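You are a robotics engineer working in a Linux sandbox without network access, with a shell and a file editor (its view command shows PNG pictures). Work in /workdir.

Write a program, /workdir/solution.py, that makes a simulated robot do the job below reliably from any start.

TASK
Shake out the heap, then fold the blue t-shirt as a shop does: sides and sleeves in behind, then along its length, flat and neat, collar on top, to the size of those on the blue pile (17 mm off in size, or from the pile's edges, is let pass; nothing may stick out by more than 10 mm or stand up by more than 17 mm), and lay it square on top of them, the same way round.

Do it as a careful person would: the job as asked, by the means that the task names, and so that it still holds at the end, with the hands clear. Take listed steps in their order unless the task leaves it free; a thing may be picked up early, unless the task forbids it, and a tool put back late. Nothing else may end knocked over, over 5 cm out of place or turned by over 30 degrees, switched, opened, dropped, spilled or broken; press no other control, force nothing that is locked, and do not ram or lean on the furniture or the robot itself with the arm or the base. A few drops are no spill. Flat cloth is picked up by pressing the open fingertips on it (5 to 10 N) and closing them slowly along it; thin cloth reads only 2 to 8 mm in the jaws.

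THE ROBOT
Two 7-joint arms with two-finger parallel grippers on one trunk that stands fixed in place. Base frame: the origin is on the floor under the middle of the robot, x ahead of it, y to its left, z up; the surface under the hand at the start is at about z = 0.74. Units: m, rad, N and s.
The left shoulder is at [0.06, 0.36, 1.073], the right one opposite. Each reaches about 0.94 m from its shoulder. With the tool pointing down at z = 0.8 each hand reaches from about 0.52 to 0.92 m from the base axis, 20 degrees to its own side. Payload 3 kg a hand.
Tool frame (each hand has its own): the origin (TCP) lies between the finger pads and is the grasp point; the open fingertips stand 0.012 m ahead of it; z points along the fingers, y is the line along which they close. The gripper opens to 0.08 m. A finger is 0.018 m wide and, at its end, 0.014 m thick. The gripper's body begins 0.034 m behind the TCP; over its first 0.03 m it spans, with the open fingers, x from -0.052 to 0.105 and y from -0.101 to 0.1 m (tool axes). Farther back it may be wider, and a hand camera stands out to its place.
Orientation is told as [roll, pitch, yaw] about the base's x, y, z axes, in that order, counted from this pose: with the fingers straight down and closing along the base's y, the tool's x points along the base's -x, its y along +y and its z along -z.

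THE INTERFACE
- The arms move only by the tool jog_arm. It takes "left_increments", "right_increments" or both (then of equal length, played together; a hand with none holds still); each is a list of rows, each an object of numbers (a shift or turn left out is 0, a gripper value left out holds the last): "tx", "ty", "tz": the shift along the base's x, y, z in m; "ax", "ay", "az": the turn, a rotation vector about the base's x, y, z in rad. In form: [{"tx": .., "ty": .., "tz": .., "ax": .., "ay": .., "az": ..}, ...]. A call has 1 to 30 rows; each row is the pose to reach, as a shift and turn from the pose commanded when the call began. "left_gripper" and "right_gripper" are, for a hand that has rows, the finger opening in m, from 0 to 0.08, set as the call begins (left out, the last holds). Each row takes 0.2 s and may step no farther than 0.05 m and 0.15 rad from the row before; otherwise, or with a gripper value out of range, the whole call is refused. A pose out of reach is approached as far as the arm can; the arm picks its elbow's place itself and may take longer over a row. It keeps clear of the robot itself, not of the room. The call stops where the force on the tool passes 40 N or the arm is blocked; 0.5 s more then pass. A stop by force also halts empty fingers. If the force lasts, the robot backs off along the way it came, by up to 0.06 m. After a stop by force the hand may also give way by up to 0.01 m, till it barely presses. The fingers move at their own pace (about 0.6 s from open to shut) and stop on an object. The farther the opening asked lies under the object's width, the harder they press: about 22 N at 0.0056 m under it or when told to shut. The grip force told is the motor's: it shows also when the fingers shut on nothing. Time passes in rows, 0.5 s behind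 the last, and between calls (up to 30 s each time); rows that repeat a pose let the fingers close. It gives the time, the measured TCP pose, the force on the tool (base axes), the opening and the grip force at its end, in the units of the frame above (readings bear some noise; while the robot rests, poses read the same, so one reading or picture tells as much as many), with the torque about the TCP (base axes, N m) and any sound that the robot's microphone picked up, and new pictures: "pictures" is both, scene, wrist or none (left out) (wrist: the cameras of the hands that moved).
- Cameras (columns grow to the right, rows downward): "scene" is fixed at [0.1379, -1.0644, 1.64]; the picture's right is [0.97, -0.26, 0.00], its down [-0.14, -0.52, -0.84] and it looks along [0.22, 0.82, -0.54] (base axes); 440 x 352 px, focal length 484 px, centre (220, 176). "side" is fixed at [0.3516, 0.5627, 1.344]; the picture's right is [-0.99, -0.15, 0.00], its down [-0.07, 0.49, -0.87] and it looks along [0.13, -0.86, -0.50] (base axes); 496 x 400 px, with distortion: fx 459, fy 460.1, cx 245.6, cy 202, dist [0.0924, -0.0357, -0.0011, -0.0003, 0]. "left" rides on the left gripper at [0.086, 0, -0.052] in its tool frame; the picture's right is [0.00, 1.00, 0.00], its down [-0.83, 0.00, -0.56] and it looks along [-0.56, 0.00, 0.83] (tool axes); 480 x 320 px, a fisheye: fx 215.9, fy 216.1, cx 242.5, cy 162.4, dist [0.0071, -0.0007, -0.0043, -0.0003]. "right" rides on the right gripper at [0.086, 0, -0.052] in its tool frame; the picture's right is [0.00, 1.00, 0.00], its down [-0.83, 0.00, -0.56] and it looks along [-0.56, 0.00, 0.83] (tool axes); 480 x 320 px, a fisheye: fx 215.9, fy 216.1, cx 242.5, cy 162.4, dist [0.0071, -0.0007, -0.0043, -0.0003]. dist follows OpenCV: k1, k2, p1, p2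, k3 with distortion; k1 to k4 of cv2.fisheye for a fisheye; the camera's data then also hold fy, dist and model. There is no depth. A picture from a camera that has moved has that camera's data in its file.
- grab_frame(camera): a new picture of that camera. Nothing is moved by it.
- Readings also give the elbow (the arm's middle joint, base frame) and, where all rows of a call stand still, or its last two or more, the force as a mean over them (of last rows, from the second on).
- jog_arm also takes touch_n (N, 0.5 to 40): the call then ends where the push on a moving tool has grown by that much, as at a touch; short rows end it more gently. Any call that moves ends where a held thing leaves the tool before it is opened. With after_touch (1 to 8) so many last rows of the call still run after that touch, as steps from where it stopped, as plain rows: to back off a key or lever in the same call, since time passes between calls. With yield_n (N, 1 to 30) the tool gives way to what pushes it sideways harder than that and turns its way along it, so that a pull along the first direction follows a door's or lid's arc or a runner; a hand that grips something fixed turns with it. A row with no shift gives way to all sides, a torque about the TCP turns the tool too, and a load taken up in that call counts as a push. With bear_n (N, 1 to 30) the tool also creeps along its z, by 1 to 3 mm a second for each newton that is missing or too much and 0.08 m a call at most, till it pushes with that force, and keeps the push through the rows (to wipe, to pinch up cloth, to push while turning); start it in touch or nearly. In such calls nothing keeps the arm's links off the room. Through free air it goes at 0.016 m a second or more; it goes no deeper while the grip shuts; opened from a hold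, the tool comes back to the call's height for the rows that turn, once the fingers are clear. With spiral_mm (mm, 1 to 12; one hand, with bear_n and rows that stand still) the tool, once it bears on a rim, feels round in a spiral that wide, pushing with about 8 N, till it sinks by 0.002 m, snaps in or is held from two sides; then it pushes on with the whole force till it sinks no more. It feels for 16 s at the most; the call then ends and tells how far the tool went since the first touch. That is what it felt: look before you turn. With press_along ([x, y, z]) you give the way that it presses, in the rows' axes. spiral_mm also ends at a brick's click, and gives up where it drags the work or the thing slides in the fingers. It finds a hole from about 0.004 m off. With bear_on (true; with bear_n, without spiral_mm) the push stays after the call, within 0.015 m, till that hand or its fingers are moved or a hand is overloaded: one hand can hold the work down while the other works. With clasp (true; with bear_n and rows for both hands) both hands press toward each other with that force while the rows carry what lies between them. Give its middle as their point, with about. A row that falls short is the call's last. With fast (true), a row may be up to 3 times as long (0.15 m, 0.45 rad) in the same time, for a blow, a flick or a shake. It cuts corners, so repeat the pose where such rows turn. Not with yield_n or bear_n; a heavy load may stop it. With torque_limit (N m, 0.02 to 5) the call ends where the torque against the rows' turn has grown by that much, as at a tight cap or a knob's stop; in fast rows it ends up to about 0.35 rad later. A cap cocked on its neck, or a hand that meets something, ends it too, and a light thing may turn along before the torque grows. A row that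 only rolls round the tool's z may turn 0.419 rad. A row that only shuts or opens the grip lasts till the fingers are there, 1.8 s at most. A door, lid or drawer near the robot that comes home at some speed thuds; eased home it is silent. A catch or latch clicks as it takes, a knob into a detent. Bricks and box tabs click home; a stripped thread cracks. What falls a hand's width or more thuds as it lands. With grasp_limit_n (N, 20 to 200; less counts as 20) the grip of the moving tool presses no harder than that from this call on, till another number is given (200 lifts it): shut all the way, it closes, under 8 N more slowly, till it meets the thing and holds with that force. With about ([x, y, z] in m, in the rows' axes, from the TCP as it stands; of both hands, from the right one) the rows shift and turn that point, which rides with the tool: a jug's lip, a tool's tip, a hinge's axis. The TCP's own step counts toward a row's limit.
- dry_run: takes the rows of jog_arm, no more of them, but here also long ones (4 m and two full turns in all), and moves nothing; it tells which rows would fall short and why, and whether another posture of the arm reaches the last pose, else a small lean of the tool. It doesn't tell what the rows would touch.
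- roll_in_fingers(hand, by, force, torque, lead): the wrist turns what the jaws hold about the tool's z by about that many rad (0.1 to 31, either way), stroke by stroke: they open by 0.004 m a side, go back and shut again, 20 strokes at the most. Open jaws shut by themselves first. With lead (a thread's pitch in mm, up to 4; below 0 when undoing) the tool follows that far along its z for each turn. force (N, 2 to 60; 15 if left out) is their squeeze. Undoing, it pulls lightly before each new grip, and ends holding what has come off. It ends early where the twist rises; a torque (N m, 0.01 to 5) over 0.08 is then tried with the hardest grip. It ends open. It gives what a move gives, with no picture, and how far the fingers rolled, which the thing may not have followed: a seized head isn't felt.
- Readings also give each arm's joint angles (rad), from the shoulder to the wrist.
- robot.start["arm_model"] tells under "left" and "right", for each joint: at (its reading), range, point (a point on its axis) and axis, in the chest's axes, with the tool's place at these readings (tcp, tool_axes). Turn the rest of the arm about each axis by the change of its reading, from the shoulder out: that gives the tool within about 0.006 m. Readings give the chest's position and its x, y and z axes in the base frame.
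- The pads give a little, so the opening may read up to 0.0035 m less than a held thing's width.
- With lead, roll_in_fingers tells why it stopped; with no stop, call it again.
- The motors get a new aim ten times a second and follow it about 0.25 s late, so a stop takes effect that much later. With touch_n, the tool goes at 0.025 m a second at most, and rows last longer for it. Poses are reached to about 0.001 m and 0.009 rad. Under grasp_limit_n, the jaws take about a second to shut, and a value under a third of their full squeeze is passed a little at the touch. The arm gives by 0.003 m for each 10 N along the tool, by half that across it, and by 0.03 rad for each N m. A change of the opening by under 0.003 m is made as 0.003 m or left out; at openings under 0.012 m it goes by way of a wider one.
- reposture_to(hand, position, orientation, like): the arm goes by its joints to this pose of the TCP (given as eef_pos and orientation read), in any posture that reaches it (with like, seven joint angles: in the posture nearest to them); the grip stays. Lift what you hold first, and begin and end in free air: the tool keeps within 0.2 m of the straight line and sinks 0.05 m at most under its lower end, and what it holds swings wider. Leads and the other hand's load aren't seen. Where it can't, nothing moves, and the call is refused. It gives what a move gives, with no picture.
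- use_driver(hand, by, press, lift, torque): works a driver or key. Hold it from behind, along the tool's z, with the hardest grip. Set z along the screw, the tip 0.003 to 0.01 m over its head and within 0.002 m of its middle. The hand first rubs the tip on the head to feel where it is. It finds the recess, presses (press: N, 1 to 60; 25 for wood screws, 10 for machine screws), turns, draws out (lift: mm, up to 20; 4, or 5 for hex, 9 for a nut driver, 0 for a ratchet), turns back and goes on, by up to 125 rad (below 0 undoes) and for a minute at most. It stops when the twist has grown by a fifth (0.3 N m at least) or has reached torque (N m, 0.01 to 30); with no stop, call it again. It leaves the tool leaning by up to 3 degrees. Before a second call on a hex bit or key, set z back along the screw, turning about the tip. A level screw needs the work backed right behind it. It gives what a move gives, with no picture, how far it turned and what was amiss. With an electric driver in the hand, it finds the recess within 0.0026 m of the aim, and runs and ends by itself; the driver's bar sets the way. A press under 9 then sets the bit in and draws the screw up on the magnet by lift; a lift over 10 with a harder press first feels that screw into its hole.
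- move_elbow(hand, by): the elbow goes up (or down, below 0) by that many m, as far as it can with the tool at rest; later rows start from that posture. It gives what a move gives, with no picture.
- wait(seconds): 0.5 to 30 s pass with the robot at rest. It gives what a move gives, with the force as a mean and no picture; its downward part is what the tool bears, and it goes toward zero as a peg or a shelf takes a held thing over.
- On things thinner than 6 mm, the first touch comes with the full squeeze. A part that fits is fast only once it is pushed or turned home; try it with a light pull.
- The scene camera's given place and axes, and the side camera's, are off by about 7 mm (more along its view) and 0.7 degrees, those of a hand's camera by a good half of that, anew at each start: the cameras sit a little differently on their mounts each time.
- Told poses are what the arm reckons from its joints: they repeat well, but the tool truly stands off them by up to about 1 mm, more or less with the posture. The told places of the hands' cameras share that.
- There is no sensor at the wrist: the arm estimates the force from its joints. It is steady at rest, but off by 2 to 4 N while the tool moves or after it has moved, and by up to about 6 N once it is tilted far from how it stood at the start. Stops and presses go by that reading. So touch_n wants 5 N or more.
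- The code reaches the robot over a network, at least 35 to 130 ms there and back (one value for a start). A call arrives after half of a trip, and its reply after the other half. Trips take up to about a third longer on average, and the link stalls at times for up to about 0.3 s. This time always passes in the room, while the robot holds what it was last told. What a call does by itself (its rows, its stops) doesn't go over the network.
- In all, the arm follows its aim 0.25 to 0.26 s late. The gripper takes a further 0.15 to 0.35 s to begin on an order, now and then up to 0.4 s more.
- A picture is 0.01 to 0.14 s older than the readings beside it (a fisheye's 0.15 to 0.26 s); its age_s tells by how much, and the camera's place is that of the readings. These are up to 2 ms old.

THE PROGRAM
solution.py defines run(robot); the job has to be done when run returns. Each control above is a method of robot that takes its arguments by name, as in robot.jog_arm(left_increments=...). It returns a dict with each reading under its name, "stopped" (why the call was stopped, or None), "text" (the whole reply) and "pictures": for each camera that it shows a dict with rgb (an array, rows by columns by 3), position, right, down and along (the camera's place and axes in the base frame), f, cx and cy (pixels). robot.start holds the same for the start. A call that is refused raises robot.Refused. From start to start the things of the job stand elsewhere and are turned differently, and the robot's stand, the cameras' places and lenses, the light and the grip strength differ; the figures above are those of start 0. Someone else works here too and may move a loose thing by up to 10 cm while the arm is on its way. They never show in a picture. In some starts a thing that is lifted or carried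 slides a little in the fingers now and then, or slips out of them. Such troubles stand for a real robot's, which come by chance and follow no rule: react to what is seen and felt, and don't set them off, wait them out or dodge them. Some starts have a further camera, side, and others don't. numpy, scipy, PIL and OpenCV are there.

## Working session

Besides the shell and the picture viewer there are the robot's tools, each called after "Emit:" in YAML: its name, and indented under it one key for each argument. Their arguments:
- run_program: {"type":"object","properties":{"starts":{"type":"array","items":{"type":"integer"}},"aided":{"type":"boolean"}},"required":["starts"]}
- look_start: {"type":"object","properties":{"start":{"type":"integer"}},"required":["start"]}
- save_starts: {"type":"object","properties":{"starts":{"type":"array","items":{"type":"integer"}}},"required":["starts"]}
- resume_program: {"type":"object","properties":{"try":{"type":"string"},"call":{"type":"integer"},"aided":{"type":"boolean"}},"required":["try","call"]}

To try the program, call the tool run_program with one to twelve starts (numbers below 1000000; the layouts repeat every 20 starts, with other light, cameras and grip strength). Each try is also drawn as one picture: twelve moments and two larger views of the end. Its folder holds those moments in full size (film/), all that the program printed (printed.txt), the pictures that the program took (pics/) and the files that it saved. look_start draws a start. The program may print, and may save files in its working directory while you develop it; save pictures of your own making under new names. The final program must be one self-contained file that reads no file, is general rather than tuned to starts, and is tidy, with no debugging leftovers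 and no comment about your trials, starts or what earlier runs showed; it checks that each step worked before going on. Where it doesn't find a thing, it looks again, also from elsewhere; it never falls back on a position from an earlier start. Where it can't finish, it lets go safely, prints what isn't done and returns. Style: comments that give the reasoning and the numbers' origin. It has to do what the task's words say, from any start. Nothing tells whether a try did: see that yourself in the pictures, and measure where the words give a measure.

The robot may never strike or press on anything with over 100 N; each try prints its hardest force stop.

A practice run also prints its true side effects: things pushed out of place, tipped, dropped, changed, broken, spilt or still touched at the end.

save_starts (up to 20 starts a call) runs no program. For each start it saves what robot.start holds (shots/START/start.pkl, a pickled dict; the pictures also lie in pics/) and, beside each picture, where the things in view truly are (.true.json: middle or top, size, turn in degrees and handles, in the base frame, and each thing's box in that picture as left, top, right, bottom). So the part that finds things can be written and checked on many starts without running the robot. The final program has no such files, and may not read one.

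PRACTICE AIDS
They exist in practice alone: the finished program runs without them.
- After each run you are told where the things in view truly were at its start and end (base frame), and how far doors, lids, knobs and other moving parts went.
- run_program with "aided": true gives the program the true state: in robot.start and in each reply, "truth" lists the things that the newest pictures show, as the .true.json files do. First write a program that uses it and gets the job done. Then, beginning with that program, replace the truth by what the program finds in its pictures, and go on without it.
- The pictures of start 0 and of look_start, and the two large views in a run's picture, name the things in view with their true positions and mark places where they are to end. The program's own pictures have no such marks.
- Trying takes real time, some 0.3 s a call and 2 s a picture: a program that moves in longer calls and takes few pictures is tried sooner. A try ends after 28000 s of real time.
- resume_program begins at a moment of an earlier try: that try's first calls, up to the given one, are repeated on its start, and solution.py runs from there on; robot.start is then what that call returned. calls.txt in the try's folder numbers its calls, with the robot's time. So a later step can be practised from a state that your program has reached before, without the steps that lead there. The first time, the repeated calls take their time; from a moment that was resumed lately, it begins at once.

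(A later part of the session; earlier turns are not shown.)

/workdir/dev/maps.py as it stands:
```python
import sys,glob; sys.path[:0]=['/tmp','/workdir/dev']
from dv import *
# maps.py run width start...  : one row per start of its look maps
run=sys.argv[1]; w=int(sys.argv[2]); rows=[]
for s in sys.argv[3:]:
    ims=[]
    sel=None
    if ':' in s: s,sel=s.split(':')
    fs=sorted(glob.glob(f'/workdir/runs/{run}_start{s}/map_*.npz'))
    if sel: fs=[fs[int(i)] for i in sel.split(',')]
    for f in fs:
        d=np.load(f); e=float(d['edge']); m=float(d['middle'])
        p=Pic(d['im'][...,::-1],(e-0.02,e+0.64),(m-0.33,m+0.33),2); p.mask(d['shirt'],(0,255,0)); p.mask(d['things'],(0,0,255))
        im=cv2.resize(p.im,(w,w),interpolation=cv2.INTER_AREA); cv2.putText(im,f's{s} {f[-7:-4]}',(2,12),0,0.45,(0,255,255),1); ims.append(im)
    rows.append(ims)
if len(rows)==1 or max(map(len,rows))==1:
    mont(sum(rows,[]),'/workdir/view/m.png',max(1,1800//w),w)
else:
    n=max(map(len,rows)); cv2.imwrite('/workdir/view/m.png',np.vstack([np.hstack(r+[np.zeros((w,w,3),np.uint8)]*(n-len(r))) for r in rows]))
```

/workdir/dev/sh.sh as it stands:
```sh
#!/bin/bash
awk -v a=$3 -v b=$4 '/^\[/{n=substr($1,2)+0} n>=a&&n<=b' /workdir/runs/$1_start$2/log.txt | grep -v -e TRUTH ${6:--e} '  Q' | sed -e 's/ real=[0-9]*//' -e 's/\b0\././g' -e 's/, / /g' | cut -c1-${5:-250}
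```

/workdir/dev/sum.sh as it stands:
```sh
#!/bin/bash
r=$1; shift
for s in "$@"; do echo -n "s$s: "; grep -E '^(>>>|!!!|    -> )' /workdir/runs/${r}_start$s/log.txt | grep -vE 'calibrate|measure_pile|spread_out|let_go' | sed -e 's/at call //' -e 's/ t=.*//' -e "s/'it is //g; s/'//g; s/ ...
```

View /workdir/view/m.png

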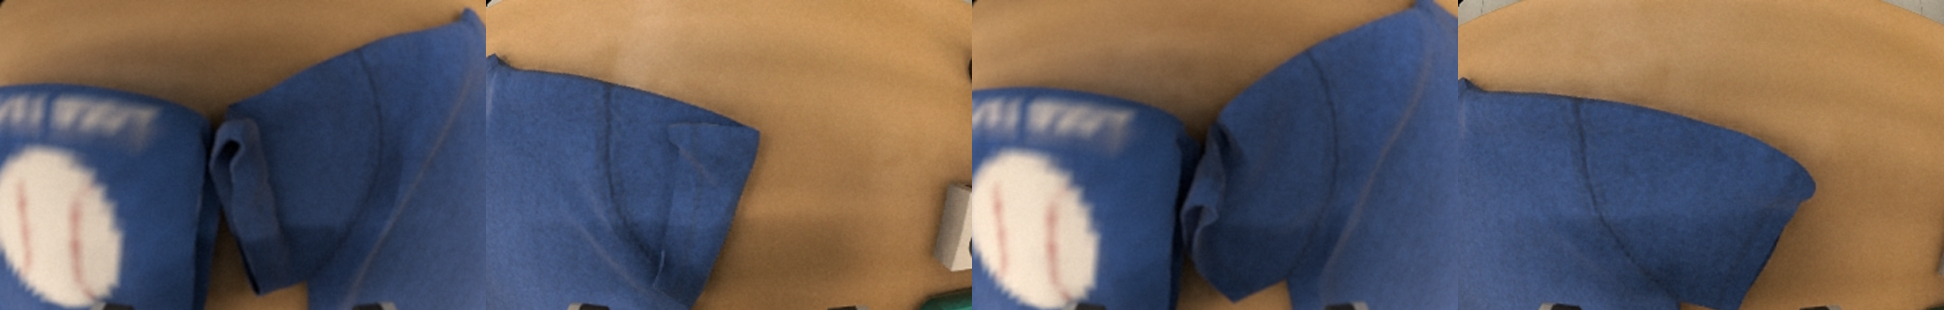

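```bash
cd /workdir; dev/sum.sh 021 0 1 2 3 4 5 6 7 8 9 10 11 | sed -e 's/ \[[0-9]*, [0-9]*\]//g' | cut -c1-620
```

```text
s0: shake_out 29|span 0.487|flaws [off, not flat]|hem 71|span 0.294|flaws [face up, off, not flat, sleeve]|hem 88|span 0.304|corners 106|!!! corners 112: the left arm fell short|corners 117|!!! corners 123: the left arm fell short|shake_out 128|span 0.492|t=296.9 real=3278
s1: shake_out 29|span 0.422|flaws [face up, off, not flat, sleeve]|hem 71|span 0.281|flaws [face up]|hem 88|span 0.268|flaws [off, not flat, sleeve]|hem 105|!!! stretch 112: a move was stopped: stopped in row 4 (left hand): the held thing left the|!!! hem 112: a move was stopped: stopped in row 4 (left hand): the held thing left the too|shake_out 121|span 0.494|t=299.6 real=3561
s2: shake_out 29|span 0.485|flaws [off, not flat]|hem 69|span 0.295|flaws [face up, off, not flat, sleeve]|hem 86|span 0.303|corners 104|span 0.464|shake_out 121|!!! stretch 150: a move was stopped: stopped in row 8 (left hand): the force on the tool c|!!! shake_out 150: a move was stopped: stopped in row 8 (left hand): the force on the tool|t=304.3 real=3751
s3: shake_out 29|span 0.493|corners 71|span 0.401|flaws [face up, off, not flat]|hem 87|span 0.301|flaws []|fold_side 106|fold_side 134|fold_length 162|stack 169|t=350.1 real=3601
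s4: shake_out 29|span 0.470|corners 68|!!! corners 68: the hands cannot get at two corners of the shirt|corners 72|!!! corners 72: the hands cannot get at two corners of the shirt|shake_out 76|!!! shake_out 80: the left hand has no cloth in it|shake_out 85|!!! shake_out 89: the left hand has no cloth in it|shake_out 94|!!! shake_out 98: the left hand has no cloth in it|shake_out 103|!!! shake_out 107: the left hand has no cloth in it|shake_out 112|!!! shake_out 119: the left hand has no cloth in it|shake_out 123|span 0.493|t=272.3 real=3059
s5: shake_out 28|!!! shake_out 42: a move was stopped: stopped in row 1 (left hand): the force on the tool |shake_out 52|span 0.494|corners 94|span 0.461|flaws [off, not flat]|hem 110|span 0.292|corners 127|span 0.462|flaws [off, not flat]|t=250.4 real=3108
s6: shake_out 29|span 0.478|flaws [face up, off, not flat]|hem 68|span 0.279|flaws [face up]|hem 85|span 0.300|flaws [off, not flat, sleeve]|hem 103|span 0.300|flaws [face up]|hem 120|span 0.301|flaws [face up, off, not flat, sleeve]|hem 138|span 0.300|flaws []|fold_side 155|fold_side 178|fold_length 207|stack 214|t=438.1 real=4018
s7: shake_out 28|!!! stretch 57: a move was stopped: stopped in row 9 (right hand): the force on the tool c|!!! shake_out 57: a move was stopped: stopped in row 9 (right hand): the force on the tool|shake_out 66|!!! shake_out 80: a move was stopped: stopped in row 1 (right hand): the force on the tool|shake_out 89|span 0.489|t=226.8 real=3123
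s8: shake_out 29|span 0.477|flaws [face up, off, not flat]|hem 68|span 0.300|flaws [face up]|hem 88|span 0.287|corners 106|span 0.291|flaws [not flat]|hem 123|span 0.295|flaws []|fold_side 140|fold_side 165|fold_length 193|!!! fold_length 198: a move was stopped: stopped in row 5 (left hand): the arm was blocked|!!! run a move was stopped: stopped in row 5 (left hand): the arm was blocked (arm near th|t=340.0 real=3596
s9: shake_out 29|span 0.471|corners 71|span 0.462|corners 87|!!! corners 87: the hands cannot get at two corners of the shirt|corners 91|!!! corners 91: the hands cannot get at two corners of the shirt|shake_out 95|!!! stretch 124: a move was stopped: stopped in row 8 (right hand): the held thing left th|!!! shake_out 124: a move was stopped: stopped in row 8 (right hand): the held thing left |t=245.6 real=3037
s10: shake_out 28|!!! stretch 57: a move was stopped: stopped in row 10 (left hand): the force on the tool c|!!! shake_out 57: a move was stopped: stopped in row 10 (left hand): the force on the tool|shake_out 67|span 0.458|corners 110|!!! corners 114: a move was stopped: stopped in row 1 (right hand): the force on the tool |t=220.1 real=3064
s11: shake_out 29|span 0.488|corners 68|span 0.462|corners 85|!!! corners 85: the hands cannot get at two corners of the shirt|corners 89|!!! corners 89: the hands cannot get at two corners of the shirt|shake_out 93|span 0.491|t=248.8 real=3244
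```

```bash
cd /workdir; python3 dev/maps.py 021 200 0 1 2 4 5 7 9 10 11 && echo ok
```

```text
ok
```

View /workdir/view/m.png

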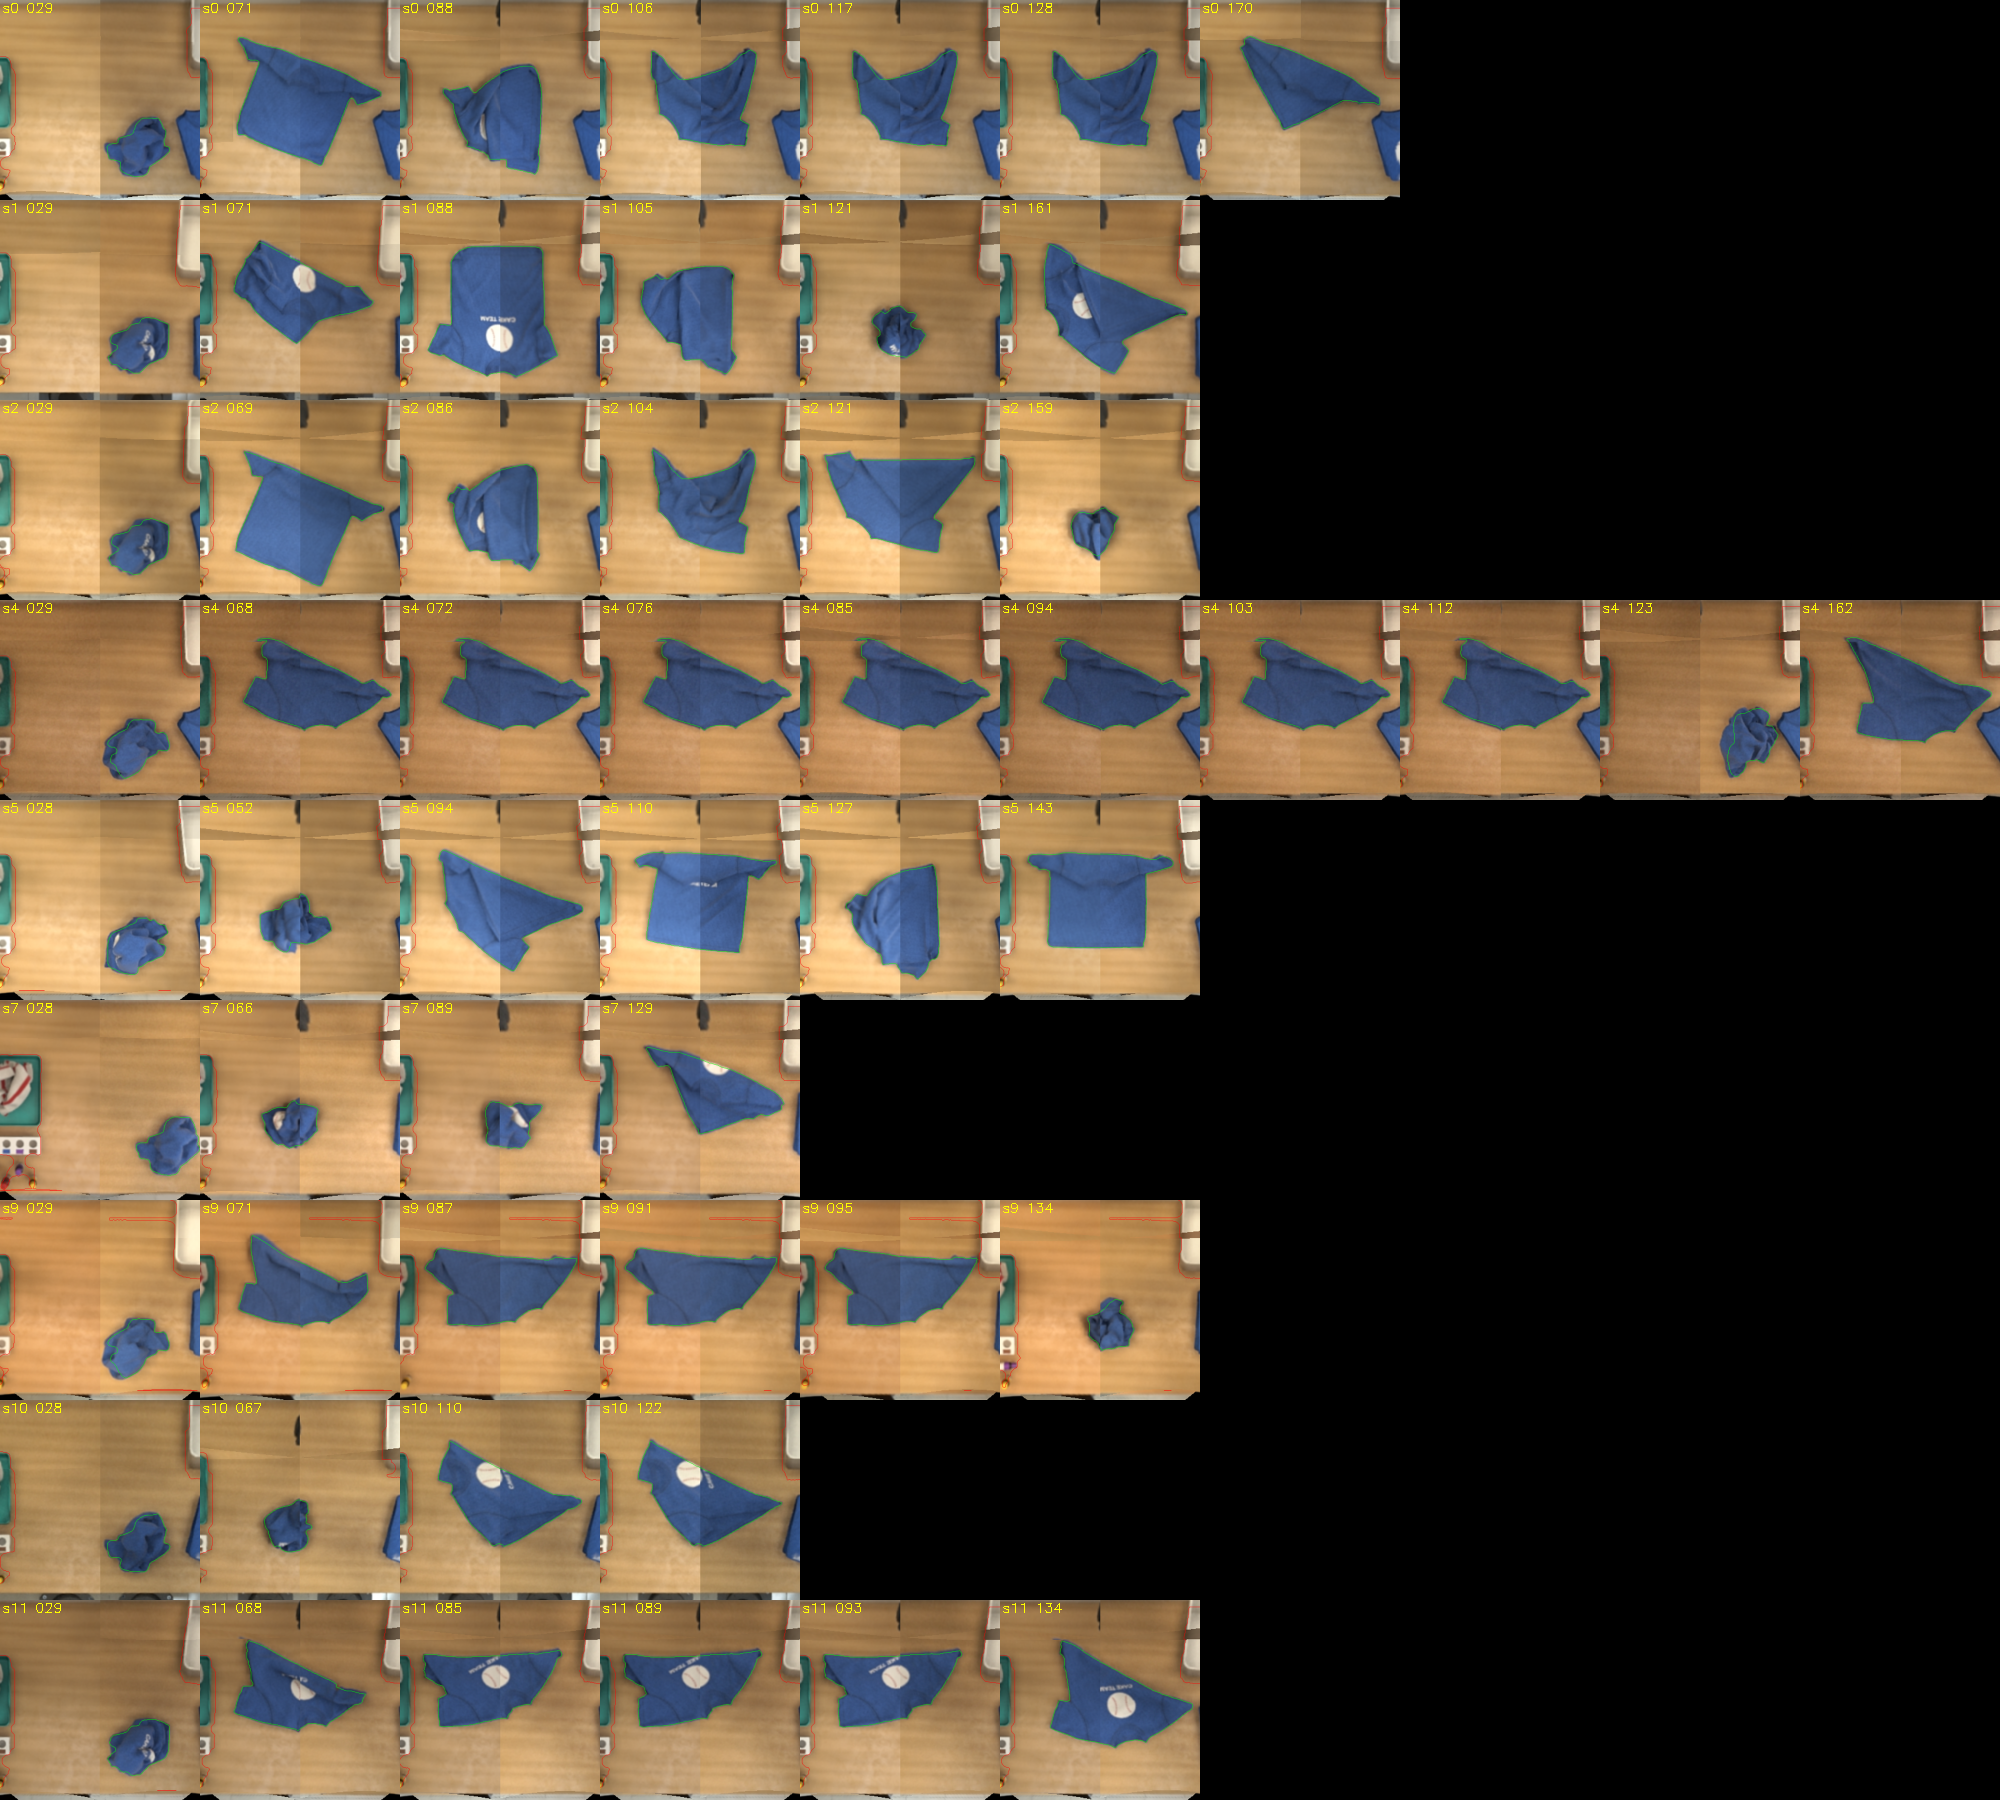

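```bash
cd /workdir; for a in "5 40 42" "7 78 80" "10 112 114" "0 111 112"; do set -- $a; dev/sh.sh 021 $1 $2 $3 420; done; cat dev/t_pair.py
```

```text
[40] pinch<pinch_far_end<shake_out  t=52.4 L[.468 .188 .759 -1.609 .0 .0] w=.0451 F=[.1 1.1 .6] 
[41] pinch<pinch_far_end<shake_out  t=53.4 L[.468 .188 .754 -1.609 .002 -.0] w=.0451 F=[.1 .4 .6] 
[42] pinch<pinch_far_end<shake_out  t=55.1 L[.469 .188 .752 -1.608 -.002 .0] w=.0046 F=[-1.7 -.4 -.9] STOP stopped in row 1 (left hand): the force on the tool passed its limit at 40 N (the readings are from after the stop); the commanded pose is now the measured one
      TEXT ['stopped in row 1 (left hand): the force on the tool passed its limit at 40 N (the readings are from after the stop); the commanded pose is now the measured one']
!!! shake_out at call 42: a move was stopped: stopped in row 1 (left hand): the force on the tool passed its limit at 40 N (the readings are from after the stop); the commanded pose is now the measured one
>>> let_go at call 42 t=55.1
[78] pinch<pinch_far_end<shake_out  t=130.1 R[.507 -.138 .758 1.719 -.003 .002] w=.0445 F=[.1 1.8 .6] 
[79] pinch<pinch_far_end<shake_out  t=131.1 R[.508 -.138 .753 1.719 -.002 .002] w=.0445 F=[-.7 1.9 2.5] 
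[80] pinch<pinch_far_end<shake_out  t=132.4 R[.508 -.139 .752 1.717 -.002 -.0] w=.0144 F=[-1.4 2.3 1.1] STOP stopped in row 1 (right hand): the force on the tool passed its limit at 40 N (the readings are from after the stop); the commanded pose is now the measured one
      TEXT ['stopped in row 1 (right hand): the force on the tool passed its limit at 40 N (the readings are from after the stop); the commanded pose is now the measured one']
!!! shake_out at call 80: a move was stopped: stopped in row 1 (right hand): the force on the tool passed its limit at 40 N (the readings are from after the stop); the commanded pose is now the measured one
>>> let_go at call 80 t=132.4
[112] pinch<pinch_pair<lay_by_corners  t=209.5 L[.839 .196 .759 -2.516 .257 .19] w=.035 F=[-.7 -.7 -1.3] R[.655 -.213 .758 1.935 .032 -.076] w=.035 F=[.2 1.4 -1.2] 
[113] pinch<pinch_pair<lay_by_corners  t=210.5 L[.84 .196 .757 -2.517 .256 .19] w=.035 F=[-3.6 -1.9 5.2] R[.655 -.214 .753 1.935 .031 -.074] w=.035 F=[.3 1.2 1.4] 
[114] pinch<pinch_pair<lay_by_corners  t=211.7 L[.841 .197 .758 -2.515 .262 .186] w=.0036 F=[-2.4 -1.2 -.4] R[.654 -.214 .753 1.935 .03 -.074] w=.0034 F=[1.1 .9 .3] STOP stopped in row 1 (right hand): the force on the tool passed its limit at 40 N (the readings are from after the stop); the commanded pose is now the measured one
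      TEXT ['stopped in row 1 (right hand): the force on the tool passed its limit at 40 N (the readings are from after the stop); the commanded pose is now the measured one']
!!! lay_by_corners at call 114: a move was stopped: stopped in row 1 (right hand): the force on the tool passed its limit at 40 N (the readings are from after the stop); the commanded pose is now the measured one
>>> let_go at call 114 t=211.7
[111] straighten_elbow<go<pinch reposture_to t=186.1 R[.45 -.42 1.079 2.229 .197 -.168] w=.0348 F=[.1 1.8 -3.1] 
[112] go<pinch<pinch_pair  t=191.1 L[.435 -.067 .94 -.101 -.007 -.004] w=.0345 F=[-.8 1.2 -.8] R[.718 -.134 .931 2.504 .253 -.19] w=.0348 F=[-2.0 .2 -2.3] 
      TEXT ['left hand out of reach approached as far as the arm can: row 17 (row 17: the arm would meet the other arm; short by .038 m and .0 rad)']
!!! lay_by_corners at call 112: the left arm fell short
>>> let_go at call 112 t=191.1
import sys,glob,re,time; sys.path[:0]=['/tmp','/workdir/dev']
from dv import *
from numpy import array
def job_for(f):
    d=np.load(f); run=os.path.dirname(f)
    P=None
    for l in open(run+'/log.txt'):
        if "-> {'origin'" in l and 'width' in l: P=eval(l.split('->')[1]); break
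        if 'PILE' in l: P=json.loads(l.split('PILE')[1]); break
    pile=Pile.__new__(Pile); vars(pile).update({k:np.array(v) if isinstance(v,list) else v for k,v in P.items()})
    T=Table.__new__(Table); T.things=d['things']; T.edge=float(d['edge']); T.wall=T.edge+0.64; T.shirt=d['shirt']; T.white=d['white']
    on=polygon_mask(pile.corners(0.016)); beyond=(MAP_XY[...,0]<T.edge+0.01)|(MAP_XY[...,0]>T.wall-0.02)
    T.height=np.select([MAP_XY[...,0]>T.wall-0.015,grown(T.things,0.006),on],[1.0,T.THING,pile.top-TABLE+0.004],0.0)
    T.hand_room=clearance(T.height>=T.THING); T.cloth_room=clearance(T.things|beyond|on)
    J=Job.__new__(Job); J.table=T; J.pile=pile; J.middle=float(d['middle']); return J
if __name__=='__main__':
  for f in sorted(glob.glob('/workdir/runs/%s_start*/map_*.npz'%sys.argv[1])):
    J=job_for(f); m=J.table.shirt
    if area(m)<0.05: continue
    hem=find_hem(m); t=time.time()
    if hem: pair=[just_inside(m,c) for c in hem[1:]]; pairs=[pair,pair[::-1]]
    else: pairs=[o for p in loose_corner_pairs(m) for o in (p,p[::-1])]
    out=[]
    for p in pairs:
        try: q=J.pair_poses(*p); c=bearing(p[0]-p[1])-QUARTER; out.append('ok'+str([(round(np.degrees(wrap(q[h][3]-c+SIDE[h]*QUARTER))),round(float(np.linalg.norm(q[h][4:])),2)) for h in HANDS]))
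        except Setback as e: out.append(str(e)[:20])
    print(f.split('start')[1][:-4],'hem' if hem else 'tips',out,'%.1f'%(time.time()-t))
```

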